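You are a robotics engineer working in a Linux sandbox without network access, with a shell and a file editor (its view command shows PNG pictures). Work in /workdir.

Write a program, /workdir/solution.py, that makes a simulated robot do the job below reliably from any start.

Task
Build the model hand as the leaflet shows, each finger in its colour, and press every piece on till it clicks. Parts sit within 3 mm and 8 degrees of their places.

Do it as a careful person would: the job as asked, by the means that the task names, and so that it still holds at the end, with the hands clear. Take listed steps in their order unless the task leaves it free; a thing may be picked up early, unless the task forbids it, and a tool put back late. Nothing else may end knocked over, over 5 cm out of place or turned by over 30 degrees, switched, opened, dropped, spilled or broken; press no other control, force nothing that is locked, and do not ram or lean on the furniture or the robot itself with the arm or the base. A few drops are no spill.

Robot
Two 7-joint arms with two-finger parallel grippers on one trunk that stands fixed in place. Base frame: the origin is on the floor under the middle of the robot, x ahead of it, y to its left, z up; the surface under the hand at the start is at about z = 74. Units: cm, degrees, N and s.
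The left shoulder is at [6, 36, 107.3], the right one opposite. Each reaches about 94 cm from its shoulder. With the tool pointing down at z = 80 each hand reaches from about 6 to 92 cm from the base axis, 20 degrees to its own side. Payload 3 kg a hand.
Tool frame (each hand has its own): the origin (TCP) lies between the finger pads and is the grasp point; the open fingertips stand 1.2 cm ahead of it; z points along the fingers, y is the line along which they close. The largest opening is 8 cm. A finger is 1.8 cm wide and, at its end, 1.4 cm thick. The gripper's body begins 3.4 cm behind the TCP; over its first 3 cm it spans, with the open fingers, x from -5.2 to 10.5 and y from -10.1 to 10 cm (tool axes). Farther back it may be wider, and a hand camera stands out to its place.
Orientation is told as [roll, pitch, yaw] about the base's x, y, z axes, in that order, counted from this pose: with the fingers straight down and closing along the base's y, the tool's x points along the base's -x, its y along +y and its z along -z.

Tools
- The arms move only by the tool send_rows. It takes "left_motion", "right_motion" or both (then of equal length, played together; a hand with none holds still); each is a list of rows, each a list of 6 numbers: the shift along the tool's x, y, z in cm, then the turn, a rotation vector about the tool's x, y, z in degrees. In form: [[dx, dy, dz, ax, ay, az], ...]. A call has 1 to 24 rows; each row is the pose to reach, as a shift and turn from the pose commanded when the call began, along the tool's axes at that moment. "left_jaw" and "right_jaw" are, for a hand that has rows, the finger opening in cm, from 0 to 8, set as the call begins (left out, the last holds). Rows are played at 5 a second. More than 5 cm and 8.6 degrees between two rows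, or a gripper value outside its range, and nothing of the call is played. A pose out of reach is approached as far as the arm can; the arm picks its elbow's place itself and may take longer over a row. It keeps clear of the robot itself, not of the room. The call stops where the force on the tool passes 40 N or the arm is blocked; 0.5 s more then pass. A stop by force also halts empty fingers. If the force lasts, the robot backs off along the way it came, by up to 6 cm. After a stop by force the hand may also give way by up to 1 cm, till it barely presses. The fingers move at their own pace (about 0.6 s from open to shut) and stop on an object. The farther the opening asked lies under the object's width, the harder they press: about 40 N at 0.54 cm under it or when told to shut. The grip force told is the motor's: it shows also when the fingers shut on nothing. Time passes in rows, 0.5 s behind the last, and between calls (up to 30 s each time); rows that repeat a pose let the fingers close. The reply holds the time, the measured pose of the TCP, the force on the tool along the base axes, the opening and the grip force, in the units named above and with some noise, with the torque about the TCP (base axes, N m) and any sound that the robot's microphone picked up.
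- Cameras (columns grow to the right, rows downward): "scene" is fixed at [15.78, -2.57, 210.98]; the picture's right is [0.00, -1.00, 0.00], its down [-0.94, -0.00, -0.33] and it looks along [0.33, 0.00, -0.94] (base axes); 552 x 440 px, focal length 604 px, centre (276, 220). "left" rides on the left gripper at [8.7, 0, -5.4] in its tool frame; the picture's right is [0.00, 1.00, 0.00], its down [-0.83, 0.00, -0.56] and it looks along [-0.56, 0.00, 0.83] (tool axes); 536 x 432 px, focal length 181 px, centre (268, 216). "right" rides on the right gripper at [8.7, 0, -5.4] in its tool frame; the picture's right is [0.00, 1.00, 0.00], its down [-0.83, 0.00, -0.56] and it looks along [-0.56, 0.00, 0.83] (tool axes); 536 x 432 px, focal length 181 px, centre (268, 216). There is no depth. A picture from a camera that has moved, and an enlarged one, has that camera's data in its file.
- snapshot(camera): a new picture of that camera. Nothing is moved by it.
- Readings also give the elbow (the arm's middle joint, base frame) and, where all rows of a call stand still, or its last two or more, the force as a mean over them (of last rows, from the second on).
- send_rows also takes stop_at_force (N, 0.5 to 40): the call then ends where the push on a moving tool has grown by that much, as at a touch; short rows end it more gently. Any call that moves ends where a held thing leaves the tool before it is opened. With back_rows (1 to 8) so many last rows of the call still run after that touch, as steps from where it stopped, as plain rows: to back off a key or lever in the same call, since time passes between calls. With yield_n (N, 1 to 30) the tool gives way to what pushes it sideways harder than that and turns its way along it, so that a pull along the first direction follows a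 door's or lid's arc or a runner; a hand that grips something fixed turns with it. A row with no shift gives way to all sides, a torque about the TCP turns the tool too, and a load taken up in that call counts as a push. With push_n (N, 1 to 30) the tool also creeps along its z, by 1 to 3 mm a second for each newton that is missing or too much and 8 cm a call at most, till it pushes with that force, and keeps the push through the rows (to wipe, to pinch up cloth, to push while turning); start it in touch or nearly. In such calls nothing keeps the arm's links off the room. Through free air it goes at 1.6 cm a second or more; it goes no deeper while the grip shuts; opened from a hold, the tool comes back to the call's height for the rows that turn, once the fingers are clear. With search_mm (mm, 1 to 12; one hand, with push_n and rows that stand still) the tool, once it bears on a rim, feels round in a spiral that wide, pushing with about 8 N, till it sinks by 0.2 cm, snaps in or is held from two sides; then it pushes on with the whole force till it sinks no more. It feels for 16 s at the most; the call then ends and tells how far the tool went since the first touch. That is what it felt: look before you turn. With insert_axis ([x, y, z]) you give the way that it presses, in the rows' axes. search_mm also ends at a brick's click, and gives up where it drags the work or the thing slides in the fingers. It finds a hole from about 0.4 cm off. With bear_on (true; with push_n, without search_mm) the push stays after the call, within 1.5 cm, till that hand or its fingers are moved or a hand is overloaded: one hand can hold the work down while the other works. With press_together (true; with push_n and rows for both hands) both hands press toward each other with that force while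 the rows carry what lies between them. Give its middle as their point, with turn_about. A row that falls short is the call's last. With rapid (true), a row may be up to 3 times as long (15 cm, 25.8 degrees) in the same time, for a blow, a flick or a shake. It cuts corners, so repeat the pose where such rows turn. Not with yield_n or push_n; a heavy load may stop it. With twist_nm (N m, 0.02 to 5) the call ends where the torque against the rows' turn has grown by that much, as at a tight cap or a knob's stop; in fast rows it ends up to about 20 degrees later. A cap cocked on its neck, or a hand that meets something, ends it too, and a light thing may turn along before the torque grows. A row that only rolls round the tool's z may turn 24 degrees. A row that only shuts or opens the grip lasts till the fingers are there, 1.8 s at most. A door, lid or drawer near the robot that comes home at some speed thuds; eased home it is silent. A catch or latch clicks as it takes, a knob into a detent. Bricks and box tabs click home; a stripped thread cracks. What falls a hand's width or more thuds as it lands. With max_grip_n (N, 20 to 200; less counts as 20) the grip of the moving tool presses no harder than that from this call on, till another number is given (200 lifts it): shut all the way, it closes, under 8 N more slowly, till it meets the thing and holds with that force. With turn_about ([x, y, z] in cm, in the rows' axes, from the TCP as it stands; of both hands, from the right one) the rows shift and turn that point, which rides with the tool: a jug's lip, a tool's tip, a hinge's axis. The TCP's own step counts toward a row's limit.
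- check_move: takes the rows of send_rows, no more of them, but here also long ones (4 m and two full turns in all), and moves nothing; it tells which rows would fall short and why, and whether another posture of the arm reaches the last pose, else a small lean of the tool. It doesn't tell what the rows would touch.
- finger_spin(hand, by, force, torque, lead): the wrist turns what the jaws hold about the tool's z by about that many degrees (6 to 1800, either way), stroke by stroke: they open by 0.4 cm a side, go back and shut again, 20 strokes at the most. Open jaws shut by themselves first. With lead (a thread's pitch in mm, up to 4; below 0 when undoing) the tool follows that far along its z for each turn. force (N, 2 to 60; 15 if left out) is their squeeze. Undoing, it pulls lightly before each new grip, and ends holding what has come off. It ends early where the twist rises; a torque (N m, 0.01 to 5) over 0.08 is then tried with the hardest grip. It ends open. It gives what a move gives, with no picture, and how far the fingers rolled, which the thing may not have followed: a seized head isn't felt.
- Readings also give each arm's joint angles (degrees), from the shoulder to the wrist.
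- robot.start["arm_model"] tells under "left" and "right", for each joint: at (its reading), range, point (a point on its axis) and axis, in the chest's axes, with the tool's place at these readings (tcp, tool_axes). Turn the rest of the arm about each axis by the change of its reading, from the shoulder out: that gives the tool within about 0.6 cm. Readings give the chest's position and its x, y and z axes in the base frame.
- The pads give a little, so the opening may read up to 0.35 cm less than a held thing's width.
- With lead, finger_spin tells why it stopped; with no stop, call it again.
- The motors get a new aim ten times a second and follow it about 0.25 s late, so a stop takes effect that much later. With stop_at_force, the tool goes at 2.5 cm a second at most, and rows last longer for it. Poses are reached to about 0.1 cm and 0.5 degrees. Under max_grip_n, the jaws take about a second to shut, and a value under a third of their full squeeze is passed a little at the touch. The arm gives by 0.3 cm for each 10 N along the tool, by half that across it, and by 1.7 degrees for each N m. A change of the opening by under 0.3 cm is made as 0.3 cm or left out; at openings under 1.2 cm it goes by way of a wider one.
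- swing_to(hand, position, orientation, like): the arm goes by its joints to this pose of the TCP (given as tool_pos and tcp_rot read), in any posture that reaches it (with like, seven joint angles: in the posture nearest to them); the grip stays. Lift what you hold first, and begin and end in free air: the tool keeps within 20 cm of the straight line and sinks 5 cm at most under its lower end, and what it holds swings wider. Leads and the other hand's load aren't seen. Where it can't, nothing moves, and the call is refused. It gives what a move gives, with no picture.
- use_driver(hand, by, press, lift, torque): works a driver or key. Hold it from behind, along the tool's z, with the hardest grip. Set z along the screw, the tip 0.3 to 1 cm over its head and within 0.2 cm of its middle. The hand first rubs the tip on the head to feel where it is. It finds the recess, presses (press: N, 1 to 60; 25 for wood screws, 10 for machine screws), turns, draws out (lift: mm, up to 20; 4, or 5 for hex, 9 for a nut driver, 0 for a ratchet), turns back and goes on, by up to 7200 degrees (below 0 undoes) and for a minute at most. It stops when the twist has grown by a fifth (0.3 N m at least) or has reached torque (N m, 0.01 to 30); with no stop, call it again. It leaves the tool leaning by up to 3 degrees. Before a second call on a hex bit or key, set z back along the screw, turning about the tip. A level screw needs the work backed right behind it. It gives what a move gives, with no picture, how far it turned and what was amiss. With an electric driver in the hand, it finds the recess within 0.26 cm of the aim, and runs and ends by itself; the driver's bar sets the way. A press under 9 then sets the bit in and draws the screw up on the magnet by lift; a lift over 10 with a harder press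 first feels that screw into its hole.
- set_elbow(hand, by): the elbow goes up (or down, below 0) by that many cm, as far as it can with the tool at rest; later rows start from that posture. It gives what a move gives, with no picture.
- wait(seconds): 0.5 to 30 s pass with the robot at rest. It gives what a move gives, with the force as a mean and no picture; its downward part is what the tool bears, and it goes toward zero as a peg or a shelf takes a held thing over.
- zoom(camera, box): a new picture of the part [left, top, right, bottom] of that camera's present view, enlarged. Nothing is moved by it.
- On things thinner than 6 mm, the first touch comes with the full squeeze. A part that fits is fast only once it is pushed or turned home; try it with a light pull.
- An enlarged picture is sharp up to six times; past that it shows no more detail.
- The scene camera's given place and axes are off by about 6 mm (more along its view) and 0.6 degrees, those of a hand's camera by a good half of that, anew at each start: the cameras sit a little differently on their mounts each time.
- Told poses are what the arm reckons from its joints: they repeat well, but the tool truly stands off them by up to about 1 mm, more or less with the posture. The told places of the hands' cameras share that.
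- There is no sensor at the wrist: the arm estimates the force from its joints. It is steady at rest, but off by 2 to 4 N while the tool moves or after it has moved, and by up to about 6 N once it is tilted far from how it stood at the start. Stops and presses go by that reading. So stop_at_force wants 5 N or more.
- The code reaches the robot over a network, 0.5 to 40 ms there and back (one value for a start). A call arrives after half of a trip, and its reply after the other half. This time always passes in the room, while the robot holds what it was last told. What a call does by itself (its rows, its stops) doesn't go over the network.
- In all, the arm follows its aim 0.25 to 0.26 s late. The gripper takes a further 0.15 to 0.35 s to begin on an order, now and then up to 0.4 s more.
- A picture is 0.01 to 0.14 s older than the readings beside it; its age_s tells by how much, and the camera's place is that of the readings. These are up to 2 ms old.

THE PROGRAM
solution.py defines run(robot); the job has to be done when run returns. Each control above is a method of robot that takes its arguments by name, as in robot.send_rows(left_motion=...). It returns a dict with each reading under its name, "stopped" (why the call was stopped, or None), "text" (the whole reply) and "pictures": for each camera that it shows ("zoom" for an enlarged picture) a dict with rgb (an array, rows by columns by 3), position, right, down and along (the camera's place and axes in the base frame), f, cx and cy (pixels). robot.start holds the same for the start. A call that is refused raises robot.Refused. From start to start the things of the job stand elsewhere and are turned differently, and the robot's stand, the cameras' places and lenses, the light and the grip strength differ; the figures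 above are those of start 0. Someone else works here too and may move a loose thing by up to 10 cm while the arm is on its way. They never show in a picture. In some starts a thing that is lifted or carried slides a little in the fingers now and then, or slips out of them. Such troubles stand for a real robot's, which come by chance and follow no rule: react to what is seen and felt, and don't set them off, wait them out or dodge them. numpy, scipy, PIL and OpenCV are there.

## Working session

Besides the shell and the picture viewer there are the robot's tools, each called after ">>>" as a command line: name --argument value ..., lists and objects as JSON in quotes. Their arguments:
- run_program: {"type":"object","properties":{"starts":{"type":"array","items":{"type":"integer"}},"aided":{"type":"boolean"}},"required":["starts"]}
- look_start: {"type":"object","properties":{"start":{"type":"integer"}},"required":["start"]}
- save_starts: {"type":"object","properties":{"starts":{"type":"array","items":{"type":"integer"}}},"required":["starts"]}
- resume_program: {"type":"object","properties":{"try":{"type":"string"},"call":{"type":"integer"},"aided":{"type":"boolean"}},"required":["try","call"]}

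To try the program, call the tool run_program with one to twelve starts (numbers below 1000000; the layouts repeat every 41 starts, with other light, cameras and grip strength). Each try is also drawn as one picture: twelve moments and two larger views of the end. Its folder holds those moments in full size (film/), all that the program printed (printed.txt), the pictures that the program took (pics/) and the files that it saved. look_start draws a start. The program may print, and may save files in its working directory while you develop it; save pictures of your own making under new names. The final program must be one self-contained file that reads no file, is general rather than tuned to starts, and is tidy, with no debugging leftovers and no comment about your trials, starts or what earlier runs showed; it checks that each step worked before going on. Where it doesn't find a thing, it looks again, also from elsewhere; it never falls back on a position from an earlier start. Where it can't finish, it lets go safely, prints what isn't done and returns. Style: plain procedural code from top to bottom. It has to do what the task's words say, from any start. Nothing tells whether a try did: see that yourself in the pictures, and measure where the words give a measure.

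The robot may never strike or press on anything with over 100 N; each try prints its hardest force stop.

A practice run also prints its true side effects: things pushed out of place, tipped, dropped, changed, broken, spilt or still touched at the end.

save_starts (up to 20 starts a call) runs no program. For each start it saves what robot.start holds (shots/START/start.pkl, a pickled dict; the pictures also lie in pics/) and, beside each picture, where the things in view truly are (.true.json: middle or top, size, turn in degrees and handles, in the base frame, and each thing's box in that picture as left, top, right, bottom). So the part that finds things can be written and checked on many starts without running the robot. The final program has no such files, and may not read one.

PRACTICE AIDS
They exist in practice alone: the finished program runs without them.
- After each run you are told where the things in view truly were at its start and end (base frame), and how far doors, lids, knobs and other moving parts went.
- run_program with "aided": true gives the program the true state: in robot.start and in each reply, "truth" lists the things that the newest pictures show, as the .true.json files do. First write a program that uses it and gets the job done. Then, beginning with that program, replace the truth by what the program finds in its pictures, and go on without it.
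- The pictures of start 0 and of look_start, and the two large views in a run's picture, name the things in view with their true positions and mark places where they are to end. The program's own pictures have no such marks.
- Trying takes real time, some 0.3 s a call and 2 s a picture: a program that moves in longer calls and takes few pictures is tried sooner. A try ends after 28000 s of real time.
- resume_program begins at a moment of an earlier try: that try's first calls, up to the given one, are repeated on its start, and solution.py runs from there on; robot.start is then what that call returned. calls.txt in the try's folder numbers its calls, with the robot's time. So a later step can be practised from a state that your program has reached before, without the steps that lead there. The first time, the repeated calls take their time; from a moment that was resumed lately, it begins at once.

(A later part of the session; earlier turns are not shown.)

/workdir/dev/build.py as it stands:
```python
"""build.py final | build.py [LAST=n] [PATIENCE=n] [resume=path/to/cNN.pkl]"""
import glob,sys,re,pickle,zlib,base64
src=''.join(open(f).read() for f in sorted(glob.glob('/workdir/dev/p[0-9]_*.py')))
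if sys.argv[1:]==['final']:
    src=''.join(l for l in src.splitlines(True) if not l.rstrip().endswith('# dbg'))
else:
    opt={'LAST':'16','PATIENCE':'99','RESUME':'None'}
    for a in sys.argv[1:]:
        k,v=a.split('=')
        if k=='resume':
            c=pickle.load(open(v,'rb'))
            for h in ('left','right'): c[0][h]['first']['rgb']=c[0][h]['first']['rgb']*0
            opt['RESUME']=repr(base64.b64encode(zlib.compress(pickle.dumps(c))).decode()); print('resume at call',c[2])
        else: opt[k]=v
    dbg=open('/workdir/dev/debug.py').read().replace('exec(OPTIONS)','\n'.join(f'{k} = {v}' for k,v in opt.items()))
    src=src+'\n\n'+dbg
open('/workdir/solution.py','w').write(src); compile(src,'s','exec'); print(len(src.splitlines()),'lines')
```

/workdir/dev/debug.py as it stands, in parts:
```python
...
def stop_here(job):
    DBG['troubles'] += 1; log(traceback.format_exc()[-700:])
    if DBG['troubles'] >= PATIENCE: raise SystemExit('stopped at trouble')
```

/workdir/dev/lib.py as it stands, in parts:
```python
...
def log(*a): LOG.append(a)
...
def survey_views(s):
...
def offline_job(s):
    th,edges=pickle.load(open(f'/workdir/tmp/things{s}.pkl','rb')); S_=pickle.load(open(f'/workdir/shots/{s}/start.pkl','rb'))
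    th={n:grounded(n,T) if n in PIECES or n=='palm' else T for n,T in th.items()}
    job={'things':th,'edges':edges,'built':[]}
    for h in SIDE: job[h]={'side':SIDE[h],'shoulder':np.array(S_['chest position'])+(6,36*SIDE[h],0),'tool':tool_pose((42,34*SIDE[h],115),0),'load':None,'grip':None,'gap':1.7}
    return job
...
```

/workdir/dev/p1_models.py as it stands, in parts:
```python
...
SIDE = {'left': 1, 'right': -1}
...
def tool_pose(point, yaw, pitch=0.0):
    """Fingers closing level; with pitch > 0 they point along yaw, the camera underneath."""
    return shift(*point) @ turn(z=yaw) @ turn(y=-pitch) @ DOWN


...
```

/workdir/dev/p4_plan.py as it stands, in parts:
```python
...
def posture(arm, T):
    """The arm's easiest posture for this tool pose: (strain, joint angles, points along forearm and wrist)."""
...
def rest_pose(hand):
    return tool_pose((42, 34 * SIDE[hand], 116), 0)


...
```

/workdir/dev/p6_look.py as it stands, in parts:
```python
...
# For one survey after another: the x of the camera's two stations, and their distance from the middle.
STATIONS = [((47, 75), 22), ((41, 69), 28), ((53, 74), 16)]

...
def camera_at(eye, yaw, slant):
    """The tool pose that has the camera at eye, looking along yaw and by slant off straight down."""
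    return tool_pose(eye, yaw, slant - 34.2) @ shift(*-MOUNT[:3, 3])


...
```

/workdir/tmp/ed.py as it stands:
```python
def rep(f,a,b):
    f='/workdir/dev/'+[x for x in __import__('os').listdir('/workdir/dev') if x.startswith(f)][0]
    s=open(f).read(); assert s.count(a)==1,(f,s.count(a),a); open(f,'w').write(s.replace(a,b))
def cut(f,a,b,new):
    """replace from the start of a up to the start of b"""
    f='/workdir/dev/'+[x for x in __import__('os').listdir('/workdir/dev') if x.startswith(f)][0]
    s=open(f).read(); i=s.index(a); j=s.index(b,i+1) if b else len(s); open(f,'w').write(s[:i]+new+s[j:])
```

```bash
cd /workdir; cut -c1-330 runs/015_start8/log.txt
```

```text
1 t0 r0 route right roll 0 room 2 z 114 every row is in reach
2 t2 r2 send right 7 {} [ 41.97 -33.98 116.02] off [0.04 0.1 ] 7.99 ()
3 t2 r2 route left roll 0 room 2 z 104 every row is in reach
4 t4 r3 send left 6 {} [ 51.11  22.05 103.74] off [0.08 0.36] 7.99 ()
8 t4 r7 route left roll 0 room 2 z 114 every row is in reach
9 t5 r8 send left 4 {} [ 51.12  22.1  114.  ] off [0.05 0.14] 7.99 ()
9 t5 r8 TROUBLE stand out of reach for the left hand
9 t5 r8 Traceback (most recent call last):   File "solution.py", line 1472, in do_step     survey(job)     ~~~~~~^^^^^   File "solution.py", line 1135, in survey     travel(job, hand, camera_at((x, side * y, 113), 0, 0))     ~~~~~~^^^^^^^^^^^^^^^^^^^^^^^^^^^^^^^^^^^^^^^^^^^^^^^^   File "solution.py", line 1051, in travel     rai
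```

```bash
cd /workdir; cat > tmp/t.py <<'E'
exec(open('/workdir/dev/lib.py').read())
D,cams,views=survey_views(8)
for k in (0,6,9): print(views[k]['eye'],views[k]['axes'][2])
job=offline_job(8)
for slant in (0,10,20,30,40):
    print(slant,[(x,int(min(999,posture(job['right'],camera_at((x,-22,113),0,slant))[0])),int(min(999,posture(job['right'],camera_at((x,-22,113),180,-slant))[0]))) for x in (60,64,68,72,76,80)])
E
python tmp/t.py
```

```text
[ 47.99 -21.79 112.29] [-0. -0. -1.]
[ 76.   -22.03 112.33] [-0. -0. -1.]
[ 76.01  22.15 111.69] [-0. -0. -1.]
0 [(60, 2, 4), (64, 14, 6), (68, 999, 25), (72, 999, 3), (76, 999, 4), (80, 999, 3)]
10 [(60, 3, 12), (64, 3, 52), (68, 999, 16), (72, 999, 9), (76, 999, 7), (80, 999, 6)]
20 [(60, 2, 20), (64, 3, 14), (68, 9, 15), (72, 999, 14), (76, 999, 14), (80, 999, 18)]
30 [(60, 0, 39), (64, 1, 33), (68, 3, 31), (72, 61, 22), (76, 999, 15), (80, 999, 14)]
40 [(60, 4, 107), (64, 1, 75), (68, 1, 73), (72, 2, 72), (76, 999, 69), (80, 999, 60)]
```

```bash
cd /workdir; python - <<'E'
exec(open('/workdir/tmp/ed.py').read())
rep('p6',"camera_at((x, side * y, 113), 0, 0)","camera_at((x, side * y, 112), 180, 0)")
rep('p6',"[((47, 75), 22), ((41, 69), 28), ((53, 74), 16)]","[((48, 77), 22), ((50, 72), 29), ((54, 81), 16)]")
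rep('p4',"tool_pose((42, 34 * SIDE[hand], 116), 0)","tool_pose((45, 34 * SIDE[hand], 114), -110 * SIDE[hand])")
s=open('/workdir/dev/debug.py').read().replace("log(traceback.format_exc()[-700:])","log(' < '.join(f'{f.name}:{f.lineno}' for f in traceback.extract_tb(__import__('sys').exc_info()[2])[::-1]))")
open('/workdir/dev/debug.py','w').write(s)
E
cat > tmp/t.py <<'E'
exec(open('/workdir/dev/lib.py').read())
job=offline_job(8)
for xs,y in STATIONS:
    for x in xs: print(x,y,posture(job['right'],camera_at((x,-y,112),180,0))[:2])
print(posture(job['right'],rest_pose('right'))[:2])
E
python tmp/t.py; python dev/build.py PATIENCE=1
```

```text
48 22 (np.float64(79.06217454951272), array([  17.76,  -32.3 ,   -0.3 ,  167.59,  -40.49,   15.3 , -126.  ]))
77 22 (np.float64(4.075647210546887), array([   9.53,   14.98,    1.19,  117.75,  -25.05,   14.86, -147.  ]))
50 29 (np.float64(77.94351415192365), array([ 17.27, -14.18,   4.04, 141.3 , 151.33, -23.18,  45.  ]))
72 29 (np.float64(4.21761613293443), array([   7.64,    5.94,   -2.64,  131.4 ,  -16.89,    8.95, -159.  ]))
54 16 (np.float64(21.41434570639397), array([  23.72,  -16.17,   -1.39,  152.56,  -48.68,   17.  , -114.  ]))
81 16 (np.float64(3.3173482806720407), array([  16.74,   23.22,   -1.39,  104.96,  -24.15,   20.3 , -144.  ]))
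(np.float64(3.34097761352571), array([   7.99,  -30.4 ,   -4.28,  138.35,   -2.27,   71.99, -105.  ]))
1577 lines
```

>>> run_program --starts '[8]' --aided true

```text
start 8: the program crashed; ended at 145 s after 121 calls; force stops 0; side effects: model red0 is still touched; picture: runs/016_start8/film.png
truly, at the start (base frame, cm): wrist stand middle [62.7, -4.0, 77.8], turned 2.0 degrees; printed palm middle [73.1, -26.7, 79.3], turned -90.0 degrees; red knuckle joint middle [54.6, 20.6, 75.0], turned 81.0 degrees; red finger tip middle [55.3, 27.4, 74.9], turned 108.0 degrees; orange knuckle joint middle [66.8, 9.1, 75.8], turned -111.0 degrees; orange finger joint middle [50.0, -20.2, 75.8], turned -13.0 degrees; orange finger tip middle [37.3, 12.1, 74.8], turned 147.0 degrees; yellow knuckle joint middle [69.1, -38.5, 74.9], turned -61.0 degrees; yellow finger joint middle [77.1, 22.3, 74.9], turned -23.0 degrees; yellow finger tip middle [83.5, -28.6, 74.8], turned -14.0 degrees; green knuckle joint middle [66.7, -14.2, 74.9], turned 75.0 degrees; green finger joint middle [77.0, 11.9, 74.9], turned 109.0 degrees; green finger tip middle [71.0, 30.4, 74.8], turned 4.0 degrees; blue knuckle joint middle [85.3, -19.3, 74.9], turned 172.0 degrees; blue finger joint middle [54.8, 8.6, 74.8], turned -58.0 degrees; blue finger tip middle [66.3, 20.6, 75.6], turned 132.0 degrees
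truly, at the end (base frame, cm): wrist stand middle [47.8, -6.5, 77.8], turned 0.0 degrees; printed palm middle [46.1, -6.5, 85.0], turned 0.0 degrees; red knuckle joint middle [38.5, -2.7, 113.5], turned 74.0 degrees; red finger tip middle [55.3, 27.4, 74.9], turned 108.0 degrees; orange knuckle joint middle [66.8, 9.1, 75.8], turned -111.0 degrees; orange finger joint middle [50.0, -20.2, 75.8], turned -13.0 degrees; orange finger tip middle [37.3, 12.1, 74.8], turned 147.0 degrees; yellow knuckle joint middle [69.1, -38.5, 74.9], turned -61.0 degrees; yellow finger joint middle [77.1, 22.3, 74.9], turned -23.0 degrees; yellow finger tip middle [83.5, -28.6, 74.8], turned -14.0 degrees; green knuckle joint middle [66.7, -14.2, 74.9], turned 75.0 degrees; green finger joint middle [77.0, 11.9, 74.9], turned 109.0 degrees; green finger tip middle [71.0, 30.4, 74.8], turned 4.0 degrees; blue knuckle joint middle [85.3, -19.3, 74.9], turned 172.0 degrees; blue finger joint middle [54.8, 8.6, 74.8], turned -58.0 degrees; blue finger tip middle [66.3, 20.6, 75.6], turned 132.0 degrees
red knuckle: it found no way there; nothing moved
stopped at trouble
```

```bash
cd /workdir; cat > tmp/lg.sh <<'E'
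#!/bin/bash
# lg.sh run [from call] [to call] [width] : the log without plain sends and good routes
awk -v a=${2:-0} -v b=${3:-99999} '$1>=a && $1<=b' /workdir/runs/$1/log.txt | grep -v -E ' send [a-z]+ [0-9]+ \{[^s]*\} .*\(\)$' | grep -v 'room 2 z [0-9]* every row is in reach' | sed -E 's/ +/ /g; s/\[ /[/g' | cut -c1-${4:-250}
E
chmod +x tmp/lg.sh; tmp/lg.sh 016_start8 0 999 420; grep surveyed runs/016_start8/log.txt | sed -E 's/ +/ /g' | grep -o -E '\([a-z]+ \[[^)]*\)' | sed -E 's/\[[^]]*\]//' | tr '\n' ' '
```

```text
3 t4 r4 route left roll -147 room 2 z 104 left hand would fall short: row 15 (row 15: joint 7 at its end (1 is at the shoulder); short by 0.1 cm and 28.0 degrees; another posture of the arm reaches the last pose)
3 t4 r4 route left roll 213 room -11.70 z 110 
6 t10 r9 swing left [17.76 -32.3 -0.3 167.59 -40.49 15.3 -126. ] (22.00 -44.30 0.90 158.90 -21.30 35.30 -142.80)
16 t14 r20 mount ((-0.28 -0.07 0.14 0.02 0.01 -0.01) (-0.26 -0.05 0.14 0.02 0.04 0.10) (-0.24 -0.10 0.13 0.01 -0.02 0.09))
28 t23 r36 mount ((-0.08 -0.00 -0.41 0.02 -0.05 -0.10) (-0.09 0.00 -0.40 0.02 -0.01 -0.05) (-0.08 -0.00 -0.39 0.04 -0.03 -0.01))
28 t23 r40 share (0.74 0.91 0.66 0.64)
28 t23 r40 s (0.49 0.10)
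28 t23 r41 palm (0.60 0.54)
28 t23 r42 share (0.99 0.95)
28 t23 r42 share ()
28 t23 r42 share (0.77 0.88 0.90)
28 t23 r43 share ()
28 t23 r43 share (0.90 0.98 0.90)
28 t23 r43 share ()
28 t23 r44 share (0.82 0.89 0.93)
28 t23 r44 share ()
28 t23 r45 share (0.96 0.81 0.87)
28 t23 r45 share ()
28 t23 r45 surveyed {near:21.50 left:57.75 right:-61.75} ((leaflet [81.5 6.5 77.8] 0 0) (long board [65.02 14.49 77.8 ] 89 0) (short board [49.84 -22.09 77.8 ] 61 0) (stand [62.83 -3.56 77.8 ] 2 0 err [0.13 0.44 -0. ] 2.00 0) (rack [73.03 -28.03 77.8 ] 90 0) (palm [72.95 -26.51 79.25] -90 1 err [-0.15 0.19 -0.05] -90.00 0) (rt [55.19 27.28 75. ] 108 90 err [-0.11 -0.12 0.1 ] 108.00 92) (rk [54.38 20.5 75.1 ] 81 90 er
28 t23 r45 site 18.08 [48. -6.]
28 t23 r51 plan stand 3.87 (right (2 0) 5.04)
35 t47 r71 inspected stand 0.81 [0.37 0.02] ((stand [62.76 -3.93 77.8 ] 2 0 err [0.06 0.07 -0. ] 2.00 0))
35 t47 r71 plan stand 3.71 (right (2 0) 5.04)
41 t54 r78 send right 2 {stop_at_force:12} [62.78 -3.93 79.23] off [0.04 0.41] 5.00 ()
42 t55 r81 picked stand 0.04 3.70 3.64
50 t63 r90 send right 1 {stop_at_force:7} [47.91 -6.01 79.22] off [0.5 0.22] 3.70 (stopped in row 1 (right hand): the force on the tool changed by as much as was asked; the commanded pose now lies on the row's line, as far along as the tool got)
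60 t70 r98 inspected stand 0.78 [0.04 0.26] ((stand [47.92 -6.01 77.8 ] 0 0 err [0.02 0.09 -0. ] 0.00 0))
60 t70 r103 STEP 15
60 t70 r103 plan palm 3.14 (right (-90 -1) 3.80)
66 t81 r116 neighbour rack 0.76 (0.10 0.14)
66 t81 r116 inspected palm 0.85 [0.18 0.57] ((palm [73.04 -26.62 79.22] -90 1 err [-0.06 0.08 -0.08] -90.00 0))
66 t81 r116 plan palm 3.37 (right (-90 -1) 3.80)
71 t87 r122 send right 2 {stop_at_force:12} [73.12 -28.34 81.18] off [0.07 0.28] 3.83 ()
72 t88 r124 picked palm 0.07 2.38 2.40
81 t97 r143 stand 0.52 [0.03 -0.12 0. ] 0.14
81 t97 r143 grip palm 0.74 16 [-0.03 -0.03 -0.03] [0.18 -0.13 0.11]
90 t113 r173 send right 1 {push_n:30 search_mm:4 insert_axis:(-0.00 -0.00 1.00)} [47.79 -6.39 86.8 ] off [1.84 0.32] 2.38 (the right tool went since the first touch: [-0.15, -0.39, -0.12] heard: snap stopped in row 1 (right hand): it sank and bears again, or is held from two sides; the commanded pose is now the measured one)
90 t113 r173 pressed palm (0 0) [-0.13 -0.4 -0.09] (the right tool went since the first touch: [-0.15, -0.39, -0.12] heard: snap stopped in row 1 (right hand): it sank and bears again, or is held from two sides; the commanded pose is now the measured one)
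92 t115 r176 STEP 14
92 t115 r176 plan (red knuckle) 22.29 (left (-9 -35) 3.60)
101 t125 r189 share (0.95)
101 t125 r189 share ()
101 t125 r189 inspected (red knuckle) 1.00 [0.19 0.49] ((rk [54.5 20.65 75.1 ] 81 90 err [-0.1 0.05 0.1 ] 81.00 89))
101 t125 r189 plan (red knuckle) 18.21 (left (-9 -24) 3.60)
107 t131 r194 send left 1 {stop_at_force:12} [54.8 20.61 75.63] off [0.03 0.33] 3.59 ()
108 t132 r196 picked (red knuckle) 0.03 2.00 2.20
110 t133 r200 route left roll -213 room 2 z 94 left hand would fall short: row 12, 13, 14, 19, 22, 23 (row 12: joint 7 at its end (1 is at the shoulder); short by 0.1 cm and 24.0 degrees; another posture of the arm reaches the last pose)
115 t142 r214 stand 0.35 [0.07 -0.52 0. ] 0.24
116 t142 r216 grip (red knuckle) 0.74 16 [-0.12 -0.02 0.34] [0.33 -2.51 -0.79]
117 t142 r218 route left roll -236 room 2 z 95 left hand would fall short: row 9, 10, 11, 12, 13, 14, 18 (row 9: joint 6, 7 at its end (1 is at the shoulder); short by 0.2 cm and 79.0 degrees; another posture of the arm reaches the last pose)
118 t142 r218 route left roll 124 room 2 z 95 left hand would fall short: row 4, 5 (row 4: joint 6 at its end (1 is at the shoulder); short by 2.0 cm and 0.0 degrees; another posture of the arm reaches the last pose)
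121 t145 r223 REFUSED swing_to it found no way there; nothing moved
121 t145 r223 TROUBLE (red knuckle) it found no way there; nothing moved
121 t145 r223 _answer:53 < call:67 < go:1553 < travel:1053 < press_on:1395 < add_part:1455 < do_step:1478
(leaflet  0 0) (stand  2 0 err [ 0.13 0.44 -0. ] 2.00 0) (rack  90 0) (palm  -90 1 err [-0.15 0.19 -0.05] -90.00 0) (rt  108 90 err [-0.11 -0.12 0.1 ] 108.00 92) (rk  81 90 err [-0.22 -0.1 0.1 ] 81.00 89) (ok  248 89 err [-0.18 -0.2 -0.06] -111.00 90) (ot  146 77 err [-0.13 -0.11 0.25] 147.00 92) (om  -14 90 err [0.01 0.11 0.1 ] -13.00 89) (ym  -22 90 err [-0.12 0.06 -0. ] -23.00 89) (yt  -13 96 err [-0.19 0.01 0.13] -14.00 92) (yk  -60 90 err [-0.1 0.07 0.08] -61.00 90) (gm  109 90 err [-0.18 0. 0. ] 109.00 89) (gt  4 90 err [-0.25 -0.12 0.03] 4.00 92) (gk  74 90 err [-0.15 0.21 0.08] 75.00 90) (bt  132 90 err [-0.32 -0.15 -0.17] 132.00 93) (bm  -58 90 err [-0.24 -0.15 0.05] -58.00 89) (bk  173 90 err [-0.17 -0. 0.03] 172.00 89) 
```

```bash
cd /workdir; ls; ls dev tmp runs; wc -l dev/p*.py; cat dev/p1_models.py
```

```text
dev
pics
runs
shots
solution.py
start0
tmp
dev:
build.py
debug.py
lib.py
p1_models.py
p2_see.py
p3_find.py
p4_plan.py
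p5_move.py
p6_look.py
p7_job.py

runs:
002_start1
005_start0
006_start0
007_start0
008_start0
009_start8
010_start8
011_start2
012_start2
013_start0
014_start0
014_start1
014_start12
014_start14
014_start18
014_start24
014_start3
014_start30
014_start31
014_start5
014_start7
014_start8
015_start8
016_start8

tmp:
a.png
b.png
base.py
cal.pkl
cal.py
col.py
dg.py
ed.py
far.py
kin.py
lg.sh
m.py
m0.png
m1.png
mont.py
o1.txt
o2.txt
pl.py
rect.py
sv.py
t.py
tab.py
things0.pkl
things1.pkl
things12.pkl
things14.pkl
things18.pkl
things24.pkl
things3.pkl
things30.pkl
things31.pkl
things5.pkl
things7.pkl
things8.pkl
v.py
w.py
w2.py
  173 dev/p1_models.py
  198 dev/p2_see.py
  248 dev/p3_find.py
  288 dev/p4_plan.py
  158 dev/p5_move.py
  174 dev/p6_look.py
  267 dev/p7_job.py
 1506 total
"""Builds the model hand: palm on the stand, then thumb, knuckles, middle joints and tips.

Units are cm and degrees. A pose is a 4 x 4 matrix, a shape a list of convex
parts (arrays of corners), and a cloud an array of points on surfaces.
"""
import itertools

import cv2
import numpy as np
from scipy import ndimage
from scipy.optimize import linear_sum_assignment
from scipy.spatial import ConvexHull, cKDTree
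from scipy.spatial.transform import Rotation

# ---------------------------------------------------------------- the kit

TABLE = 74.0
SIDE = {'left': 1, 'right': -1}
OTHER = {'left': 'right', 'right': 'left'}

# (colour, kind): radius, length of the body, radius of the peg on top; in the leaflet's order.
PIECES = {
    ('red', 'knuckle'): (1.10, 3.1, 0.375), ('red', 'tip'): (1.00, 3.0, 0),
    ('orange', 'knuckle'): (0.98, 3.7, 0.375), ('yellow', 'knuckle'): (0.98, 4.1, 0.375),
    ('green', 'knuckle'): (0.98, 3.8, 0.375), ('blue', 'knuckle'): (0.93, 3.1, 0.375),
    ('orange', 'middle'): (0.90, 2.4, 0.3), ('yellow', 'middle'): (0.90, 2.7, 0.3),
    ('green', 'middle'): (0.90, 2.5, 0.3), ('blue', 'middle'): (0.85, 2.1, 0.3),
    ('orange', 'tip'): (0.83, 2.4, 0), ('yellow', 'tip'): (0.83, 2.5, 0),
    ('green', 'tip'): (0.83, 2.4, 0), ('blue', 'tip'): (0.78, 2.2, 0),
}
PEG = 0.8
# The palm's frame: origin under the wrist, x from the thumb to the little finger, z up.
PALM_PEGS = {'red': (-6.8, 3.6), 'orange': (-3.45, 8.4), 'yellow': (-1.15, 8.7),
             'green': (1.15, 8.4), 'blue': (3.45, 7.7)}
PALM_FACES = [
    [(-2.4, 0), (2.45, 0), (3.9, 1.8), (4.25, 2.55), (4.6, 7.7), (-4.6, 7.7), (-4.6, 0.75)],
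    [(-4.5, 0.7), (-7.7, 2.5), (-7.9, 2.75), (-8.0, 3.6), (-4.5, 3.6)],
    [(-5.4, 3.55), (-4.6, 4.6), (-4.0, 4.6), (-4.0, 3.55)],
    [(-4.6, 7.0), (-4.6, 8.4), (2.3, 8.4), (2.3, 7.0)],
    [(-2.3, 8.0), (-2.3, 8.7), (0, 8.7), (0, 8.0)],
]
PALM_MIDDLE = np.array([-0.7, 0, 4.5])
STUMP_TOP = 6.2


# ---------------------------------------------------------------- poses and shapes

def unit(v):
    return np.asarray(v, float) / np.linalg.norm(v)


def heading(v):
    return np.degrees(np.arctan2(v[1], v[0]))


def wrap(angle):
    return (angle + 180) % 360 - 180


def shift(x=0.0, y=0.0, z=0.0):
    T = np.eye(4)
    T[:3, 3] = x, y, z
    return T


def turn(x=0.0, y=0.0, z=0.0):
    """The pose that turns by this rotation vector."""
    T = np.eye(4)
    T[:3, :3] = cv2.Rodrigues(np.radians([x, y, z], dtype=float))[0]
    return T


def turn_of(T):
    return Rotation.from_matrix(T[:3, :3]).as_rotvec(degrees=True)


def turning(a, b):
    """The smallest turn that takes the direction a to b."""
    return turn(*Rotation.align_vectors(b, a)[0].as_rotvec(degrees=True))


def apply(T, points):
    return np.asarray(points) @ T[:3, :3].T + T[:3, 3]


def placed(T, shape):
    return [apply(T, part) for part in shape]


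def lowest(T, parts):
    return apply(T, np.vstack(parts))[:, 2].min()


def raised(T, by):
    return shift(z=by) @ T


DOWN = turn(y=180)


def tool_pose(point, yaw, pitch=0.0):
    """Fingers closing level; with pitch > 0 they point along yaw, the camera underneath."""
    return shift(*point) @ turn(z=yaw) @ turn(y=-pitch) @ DOWN


def box(x0, x1, y0, y1, z0, z1):
    return np.array([(x, y, z) for x in (x0, x1) for y in (y0, y1) for z in (z0, z1)], float)


def turned(profile, x=0.0, y=0.0):
    """A round convex part with an upright axis, from its (height, radius) profile."""
    a = np.radians(np.arange(0, 360, 18))
    return np.vstack([np.c_[x + r * np.cos(a), y + r * np.sin(a), z + 0 * a] for z, r in profile])


def peg(x, z, radius, length=PEG):
    return turned([(z - 0.3, radius), (z + length - 0.1, radius), (z + length, radius - 0.1)], x)


def piece_shape(radius, length, peg_radius):
    """A finger piece, its socket at the origin and its axis along z."""
    foot = [(0, 0.87 * radius), (0.2, radius)]
    if not peg_radius:
        dome = [(length - radius + radius * np.sin(a), radius * np.cos(a)) for a in np.radians(range(0, 91, 15))]
        return [turned(foot + dome)]
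    waist = length / 2
    return [turned(foot + [(waist + 0.05, 0.9 * radius)]),
            turned([(waist - 0.05, 0.9 * radius), (length - 0.4, radius), (length, 0.85 * radius)]),
            peg(0, length, peg_radius)]


SHAPES = {name: piece_shape(*sizes) for name, sizes in PIECES.items()}
SHAPES['palm'] = ([np.array([(x, y, z) for x, z in face for y in (-1.2, 1.2)]) for face in PALM_FACES]
                  + [peg(x, z, 0.45) for x, z in PALM_PEGS.values()])
# The stand has the palm's axes: the thick peg is on the thumb's side, at -x.
STAND_BASE = [box(-7, 7, -5, 5, 0, 2)]
STUMP = [np.vstack([turned([(2, 1)]) * (3.0, 2.1, 1), turned([(STUMP_TOP, 1)]) * (2.4, 1.5, 1)]),
         peg(-1, STUMP_TOP, 0.6, 1.4), peg(1, STUMP_TOP, 0.4, 1.4)]
SHAPES['stand'] = STAND_BASE + STUMP
# What else stands on the table: two dowel boards, the palm's rack and the leaflet on its easel.
for name, half, pins in (('long board', 10.5, (-7.5, -2.5, 2.5, 7.5)), ('short board', 8.0, (-5, 0, 5))):
    SHAPES[name] = [box(-half, half, -5.25, 5.25, 0, 1)] + [peg(x, 1, 0.3) + (0, y, 0) for x in pins for y in (-2.8, 2.8)]
SHAPES['rack'] = [box(-4.8, 4.8, -3.5, 3.5, 0, 0.8), box(-4.5, 4.5, 1.3, 2.1, 0, 3.2), box(-4.5, 4.5, -2.1, -1.3, 0, 3.2)]
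SHAPES['leaflet'] = [np.vstack([box(0, 14, -21, 21, 0, 0), box(7, 10, -21, 21, 28, 28)])]


def places(stand):
    """Where each part belongs with the stand at this pose."""
    found = {'stand': stand, 'palm': stand @ shift(z=STUMP_TOP)}
    tops = {colour: found['palm'] @ shift(x, 0, z) for colour, (x, z) in PALM_PEGS.items()}
    for name, (_, length, _) in PIECES.items():
        found[name] = tops[name[0]]
        tops[name[0]] = found[name] @ shift(z=length)
    return found


SHAPES['model'] = [part for name, T in places(np.eye(4)).items() for part in placed(T, SHAPES[name])]


def finger_shape(gap, sweep=0.0):
    """Both fingers in the tool frame; sweep adds the room that each crosses as it shuts."""
    inner, outer = gap / 2 - sweep, gap / 2
    finger = np.vstack([box(-0.9, 0.9, inner, outer + 1.4, 1.2, 1.2), box(-1.05, 1.05, inner, outer + 2.6, -3.4, -3.4)])
    return [finger, finger * (1, -1, 1)]


GRIPPER_BODY = [box(-1.9, 1.9, -10.1, 10.1, -9.5, -3.4), box(-5.2, -1.9, -1.6, 1.6, -8.5, -5.0),
                box(7.5, 11.0, -1.8, 1.8, -8.7, -5.1), box(1.9, 9.0, -1.2, 1.2, -10.5, -7.0),
                box(-4.4, 4.4, -4.4, 4.4, -16.0, -10.5)]
# The dark pads at the widest opening, and the camera's nominal mount, in the tool frame.
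PAD = np.array([(0.74, 5.0, 1.08), (0.71, 4, 1.11), (-0.56, 4, 1.12), (-0.85, 4, 0.59), (-0.85, 4, -0.55),
                (-0.86, 4.85, -0.55), (0.74, 5.0, -0.49)])
MOUNT = shift(8.651, 0, -5.323) @ turn(y=-34.22) @ turn(z=90)
```

```bash
cd /workdir; cat dev/p4_plan.py
```

```text
# ---------------------------------------------------------------- reach and room

LOWEST = np.array([-164, -99, -164, 6, -164, -33, -209.0])
HIGHEST = np.array([164, 99, 164, 174, 164, 179, 119.0])
NEVER = (np.inf, None)


def posture(arm, T):
    """The arm's easiest posture for this tool pose: (strain, joint angles, points along forearm and wrist)."""
    mirror = -arm['side']
    q7 = mirror * np.radians(np.arange(-207, 119, 3.0))[:, None]
    z6 = T[:3, 2]
    x6 = np.cos(q7) * T[:3, 0] - np.sin(q7) * T[:3, 1]
    y6 = np.sin(q7) * T[:3, 0] + np.cos(q7) * T[:3, 1]
    flange = T[:3, 3] - 20.7 * z6
    span = flange + 8.8 * x6 - arm['shoulder']
    best = (np.inf, None, None)
    with np.errstate(invalid='ignore'):
        q4 = np.radians(26.76) + np.arccos(((span ** 2).sum(1, keepdims=True) - 32.66 ** 2 - 39.276 ** 2) / (2 * 32.66 * 39.276))
        across = 8.25 * np.cos(q4) - 31.6 * np.sin(q4) - 8.25
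        along = 8.25 * np.sin(q4) + 31.6 * np.cos(q4) + 38.4
        a, b = span @ z6[:, None], -(span * x6).sum(1, keepdims=True)
        for branch in (1, -1):
            q6 = (np.arctan2(b, a) + branch * np.arccos(along / np.hypot(a, b)) + np.pi / 2) % (2 * np.pi) - np.pi / 2
            z4 = np.cos(q6) * z6 - np.sin(q6) * x6
            x4 = (span - along * z4) / across
            y4 = np.cross(z4, x4)
            q5 = np.arctan2(-(y6 * x4).sum(1), (y6 * y4).sum(1))
            z3, x3 = np.cos(q4) * z4 - np.sin(q4) * x4, np.sin(q4) * z4 + np.cos(q4) * x4
            for lean in (1, -1):
                q1, q3 = np.arctan2(lean * z3[:, 1], lean * z3[:, 0]), np.arctan2(lean * y4[:, 2], -lean * x3[:, 2])
                Q = np.degrees(np.c_[mirror * q1, lean * np.arccos(z3[:, 2]), mirror * q3, q4, mirror * q5, q6, mirror * q7])
                spare = np.minimum(Q - LOWEST, HIGHEST - Q).min(1)
                strain = (abs(Q - (15, 0, 0, 0, 0, 0, 0)) @ (0.2, 0, 0.4, 0, 0.1, 0, 0)
                          + 4 * np.maximum(0, 25 - spare) + 4 * np.maximum(0, 55 - Q[:, 3]))
                k = np.argmin(np.where(spare > 6, strain, np.inf))
                if spare[k] > 6 and strain[k] < best[0]:
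                    wrist = arm['shoulder'] + span[k]
                    best = strain[k], Q[k], np.vstack([wrist - np.outer(range(0, 40, 5), z4[k]), flange - 2 * z6])
    return best


def surface(parts, step):
    """Points spread over the faces of these convex parts."""
    points = []
    for part in parts:
        for a, b, c in part[ConvexHull(part).simplices]:
            count = int(max(map(np.linalg.norm, (b - a, c - b, a - c))) / step * 1.5) + 1
            i, j = np.tril_indices(count + 1)
            points.append(a + np.outer(i / count, b - a) + np.outer(j / count, c - b))
    points = np.vstack(parts + points)
    return points[np.unique(np.rint(points / step), axis=0, return_index=True)[1]]


def solids(parts):
    """Each convex part as its corners and the planes of its faces."""
    return [(part, np.unique(ConvexHull(part).equations.round(4), axis=0)) for part in parts]


CLOUDS = {name: surface(parts, 0.25 if name in PIECES else 1.5 if name == 'leaflet' else 0.4) for name, parts in SHAPES.items()}
GRIPPER_CLOUD = surface(GRIPPER_BODY + finger_shape(8), 1.0)
BODY = solids(GRIPPER_BODY)


def rest_pose(hand):
    return tool_pose((45, 34 * SIDE[hand], 114), -110 * SIDE[hand])


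def gripper_cloud(T, name=None, grip=None):
    """Points on a gripper at this pose and on what it holds."""
    return np.vstack([apply(T, GRIPPER_CLOUD)] + ([apply(T @ grip, CLOUDS[name])] if name else []))


def obstacles(job, hand, without=()):
    """Points on the things that this hand must keep off, and on the other hand at rest."""
    cloud = np.vstack([apply(T, CLOUDS[name]) for name, T in job['things'].items() if name not in without]
                      + [gripper_cloud(rest_pose(OTHER[hand]))])
    return cloud[cloud[:, 2] > TABLE + 0.1]


def clearance(cloud, T, bodies, enough=3.0):
    """The least distance from the points to these solids at the pose T."""
    corners = apply(T, np.vstack([part for part, _ in bodies]))
    near = cloud[cloud[:, 2] > corners[:, 2].min() - enough]
    near = near[((near > corners.min(0) - enough) & (near < corners.max(0) + enough)).all(1)]
    local = (near - T[:3, 3]) @ T[:3, :3]
    for part, faces in bodies:
        close = local[((local > part.min(0) - enough) & (local < part.max(0) + enough)).all(1)]
        enough = (close @ faces[:, :3].T + faces[:, 3]).max(1).min(initial=enough)
    return enough


def arm_room(job, T, limbs, cloud):
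    """The room round the gripper's body and the arm, less what their rough shapes may be off by."""
    corners = apply(T, np.vstack(GRIPPER_BODY))
    high = cloud[cloud[:, 2] > limbs[:, 2].min() - 11][::7]
    limb_room = min(np.linalg.norm(high[:, None] - limbs, axis=2).min(initial=np.inf),
                    limbs[:, 2].min() - TABLE, job['edges']['left'] - limbs[:, 1].max()) - 7.5
    return min(limb_room, clearance(cloud, T, BODY) - 0.4, corners[:, 2].min() - TABLE - 0.4,
               job['edges']['left'] - corners[:, 1].max() - 2)


def effort(job, hand, T, cloud, fingers, beat=np.inf):
    """The arm's strain at this tool pose plus a charge for little room; inf where it can't be done or can't beat that."""
    strain, _, limbs = posture(job[hand], T)
    if strain >= beat:
        return np.inf
    tips = lowest(T, [part for part, _ in fingers])
    room = min(clearance(cloud[cloud[:, 2] > tips - 0.08], T, fingers, 1.0), arm_room(job, T, limbs, cloud))
    return strain + 150 * max(0, 1 - room / 0.8) ** 2 + 300 * (room < 0.05) if room > -0.15 else np.inf


# ---------------------------------------------------------------- choosing grips

def seatable(name, grip):
    """Whether a part held in this pose (in the tool frame) can be pressed home."""
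    tcp = np.linalg.inv(grip)[:3, 3]
    lean = np.degrees(np.arccos(-grip[2, 2]))
    if name == 'palm':
        return abs(grip[1, 1]) > 0.98 and lean < 32 and abs(tcp[0]) < 1.8 and tcp[2] > 4.5
    return abs(grip[1, 2]) < 0.1 and lean < 72 and 0.9 < tcp[2] < PIECES[name][1] + 0.3 and np.hypot(*tcp[:2]) < 1.25


def plan_seat(job, hand, name, grip):
    """The easiest tool pose that has the held part in its place: (effort, pose)."""
    if not seatable(name, grip):
        return NEVER
    place = places(job['things']['stand'])[name]
    cloud = obstacles(job, hand, [name])
    cloud = cloud[cloud[:, 2] > TABLE + 2.5]
    width = 2.4 if name == 'palm' else 1.85 * PIECES[name][0]
    fingers = solids(finger_shape(width + 1.3, 0.65))
    best = NEVER
    spin = heading((np.linalg.inv(grip))[:3, 1]) - 90
    for yaw in [0] if name == 'palm' else sorted(range(-180, 180, 6), key=lambda yaw: abs(wrap(2 * yaw))):
        T = place @ turn(z=yaw - spin * (name != 'palm')) @ np.linalg.inv(grip)
        best = min(best, (effort(job, hand, T, cloud, fingers, best[0]), T), key=lambda plan: plan[0])
    return best


def from_above(point, yaw, pitch, levels=(0, 1, 2, 3)):
    """Tool poses with the pads' middle over this point and the fingertips just above a level; each with the depth of its bite."""
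    T = tool_pose(point, yaw, pitch) @ shift(z=-0.3)
    T = raised(T, TABLE + 0.15 - lowest(T, finger_shape(0)))
    return [(raised(T, level), point[2] - TABLE - level) for level in levels if 0.55 < point[2] - TABLE - level < 2.1]


def piece_grips(name, pose):
    """Ways to take a piece: across it, askew or by its ends; each as (charge, tool pose)."""
    radius, length, peg_radius = PIECES[name]
    standing = pose[2, 2] > 0.9
    for way in range(0, 360, 15):
        askew = abs(wrap(2 * way)) / 2
        if askew in (45, 60) and not standing:
            continue
        centre = np.clip(length - 1, 1.4, 2.2) if askew == 0 or standing else (length + 0.8 * bool(peg_radius) * (askew > 45)) / 2
        for pitch in (-45, -35, -24, 0, 20):
            for aside in (0, -0.5, 0.5):
                yaw = heading(pose[:3, 2]) + way
                point = apply(pose, (0, 0, centre)) + apply(turn(z=yaw), (aside, 0, 0))
                charge = 70 * abs(aside) + (0 if standing else 2.5 * askew if askew < 45 else 260 - 2 * askew)
                for T, bite in from_above(point, yaw, pitch):
                    yield charge + 80 * max(0, 0.75 - bite) + (0.8 * (pitch + 45) if way == 0 and pitch < 0 else 20), T


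def palm_grips(pose):
    """Ways to take the palm: by its faces if it stands, by the thumb if it lies."""
    if pose[2, 2] > 0.7:
        for x in (0, -1.5, 1.5, -3.3, 3.3):
            for z in (6.7, 7.2):
                for yaw in (0, 180):
                    for pitch in range(-60, 61, 15):
                        yield 10 * abs(x) + abs(pitch) / 2 + 30 * (z - 6.7), pose @ tool_pose((x, 0, z), yaw, pitch)
    else:
        along = heading(pose[:3, :3] @ (np.cos(np.radians(25)), 0, -np.sin(np.radians(25))))
        for yaw in (along, along + 180):
            for pitch, out in itertools.product((0, 20, -20, -35, -45), (0, 0.35)):
                for T, bite in from_above(apply(pose, (-7.25 - out, 0, 3.4)), yaw, pitch):
                    yield abs(pitch) / 2 + 60 * out + 100 * max(0, 1.1 - bite), T


def stand_grips(pose):
    for yaw in (0, 180):
        for pitch in (0, -15, 15, -30):
            yield abs(pitch), pose @ tool_pose((0, 0, 5.2), yaw, pitch)


def plan_grip(job, name, hands, only_seatable=False):
    """The best way to take a part: (effort, {hand, tool, opening, width}). A grip from which it can be seated is worth more."""
    pose = job['things'][name]
    own = apply(pose, CLOUDS[name])
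    ways = stand_grips(pose) if name == 'stand' else palm_grips(pose) if name == 'palm' else piece_grips(name, pose)
    ways = [(charge, name == 'stand' or seatable(name, np.linalg.inv(T) @ pose), T) for charge, T in ways]
    ways = sorted(((charge + 200 * (not direct), T) for charge, direct, T in ways if direct or not only_seatable), key=lambda way: way[0])
    best = NEVER
    for hand in sorted((hand for hand in hands if SIDE[hand] * pose[1, 3] > -18), key=lambda hand: -SIDE[hand] * pose[1, 3]):
        others = obstacles(job, hand, [name])
        for charge, T in ways:
            if charge + 10 > best[0]:
                break
            local = apply(np.linalg.inv(T), own)
            between = (abs(local[:, 0]) < 1.2) & (abs(local[:, 1]) < 3) & (local[:, 2] < 1.3)
            width = np.ptp(local[between, 1])
            centre = local[between, 1].min() + width / 2
            T = T @ shift(y=centre)
            beside = own[abs(local[:, 1] - centre) > width / 2 + 0.4]
            for spare in (0.7, 0.35) if clearance(own, T, BODY) > 0.4 else ():
                fingers = solids(finger_shape(width + 2 * spare, spare))
                cost = charge + 120 * (0.7 - spare) + effort(job, hand, T, others, fingers, best[0] - charge)
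                if cost < best[0] and clearance(beside, T, fingers) > 0.08:
                    best = cost, {'hand': hand, 'tool': T, 'opening': width + 2 * spare, 'width': width}
    return best


def with_things(job, things):
    """The job as it would be with these things at these poses."""
    return dict(job, things={**job['things'], **things})


def plan_site(job, hand, grip):
    """Where to build: near the robot, the thumb toward it, as far from the other things as can be. Gives (effort, pose)."""
    cloud = obstacles(job, hand, ['stand'])
    fixed = obstacles(job, hand, ['stand', *PIECES])
    base, fingers = solids(STAND_BASE), solids(finger_shape(5))
    loose = np.array([middle(name, T)[:2] for name, T in job['things'].items() if name in PIECES or name == 'palm'])
    best = NEVER
    for x, y in np.mgrid[39:53, -10:11:2].reshape(2, -1).T:
        site = shift(x, y, TABLE)
        beyond = np.linalg.norm(np.maximum(abs(loose - (x, y)) - (7, 5), 0), axis=1)
        cost = 3 * abs(x - 48) + 2 * abs(y) + (np.maximum(0, 10 - beyond) ** 2).sum() + 200 * (clearance(cloud, site, base) < 1)
        if cost < best[0] and x - 9 > job['edges']['near'] and clearance(fixed, site, base) > 1:
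            best = min(best, (cost + effort(job, hand, site @ np.linalg.inv(grip), fixed, fingers), site), key=lambda plan: plan[0])
    return best


def plan_aside(job, hand):
    """The tool pose that lays the held part on a free spot from which it is easily taken again: (effort, pose)."""
    name, grip = job[hand]['load'], job[hand]['grip']
    up = grip[:3, 2]
    if name == 'palm' and abs(grip[1, 1]) < 0.7:
        up = -np.sign(grip[2, 1]) * grip[:3, 1]
    elif name in PIECES and up[2] > -0.85:
        up = unit(up * up[2] - (0, 0, 1))
    level = turning(up, (0, 0, 1))
    level = turn(z=-heading((level @ grip)[:3, 2 if name in PIECES else 0])) @ level
    level = shift(*-middle(name, level @ grip)[:2]) @ level
    level = raised(level, TABLE - min(lowest(level @ grip, SHAPES[name]), lowest(level, finger_shape(0)) - 0.1))
    future = with_things(job, {'model': job['site']} if 'site' in job else {})
    cloud, fingers = obstacles(future, hand), solids(finger_shape(job[hand]['gap'] + 1.4))
    spots = np.mgrid[job['edges']['near'] + 9:68:3, 8:42:3].reshape(2, -1).T * (1, SIDE[hand])
    room = cKDTree(cloud[cloud[:, 2] < TABLE + 25, :2]).query(spots)[0] - (3 if name in PIECES else 8)
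    charges = 12 * np.maximum(0, 8 - room) + np.linalg.norm(spots - (54, 20 * SIDE[hand]), axis=1)
    best = NEVER
    for k in [k for k in np.argsort(charges) if room[k] > 0.5][:12]:
        inward = heading(job[hand]['shoulder'][:2] - spots[k])
        for extra in (0, 35, -35, 70, -70):
            T = shift(*spots[k]) @ turn(z=inward + extra) @ level
            cost = charges[k] + effort(job, hand, T, cloud, fingers, best[0] - charges[k])
            if cost + 10 < best[0]:
                again = plan_grip(with_things(future, {name: T @ grip}), name, [hand], only_seatable=True)[0]
                best = min(best, (cost + min(again, 500), T), key=lambda plan: plan[0])
        if best[0] < charges[k] + 80:
            break
    return best


def plan_handover(job, giver):
    """Tool poses in the air for the giver and the taker of the palm, the easiest first."""
    taker, grip = OTHER[giver], job[giver]['grip']
    clouds = {hand: obstacles(job, hand) for hand in SIDE}
    clouds = {hand: cloud[cloud[:, 2] < TABLE + 35] for hand, cloud in clouds.items()}
    flat = turn(x=-90 * np.sign(grip[2, 1])) @ shift(*-PALM_MIDDLE)
    takes = [tool_pose((0.5, 0, 6.9), yaw, pitch) for yaw, pitch in ((180, 20), (0, -20))]
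    fingers, found = solids(finger_shape(6)), []
    for x, y, lean, yaw in itertools.product((50, 60), (-10, 0, 10), (0, 25, 50), range(0, 360, 15)):
        pose = shift(x, y, 101) @ turn(x=-SIDE[giver] * lean) @ turn(z=yaw) @ flat
        give = pose @ np.linalg.inv(grip)
        give_strain, _, give_limbs = posture(job[giver], give)
        for take in (pose @ T for T in takes if give_strain < 100):
            strain, _, limbs = posture(job[taker], take)
            strain = max(strain, posture(job[taker], take @ shift(z=-7))[0])
            if strain < 100 and np.linalg.norm(limbs[:, None] - give_limbs, axis=2).min() > 20:
                found.append((give_strain + strain, give, take))
    return [(give, take) for _, give, take in sorted(found, key=lambda plan: plan[0])[:40]
            if effort(job, giver, give, clouds[giver], fingers) < 100
            and effort(job, taker, take, np.vstack([clouds[taker], gripper_cloud(give)]), fingers) < 150]
```

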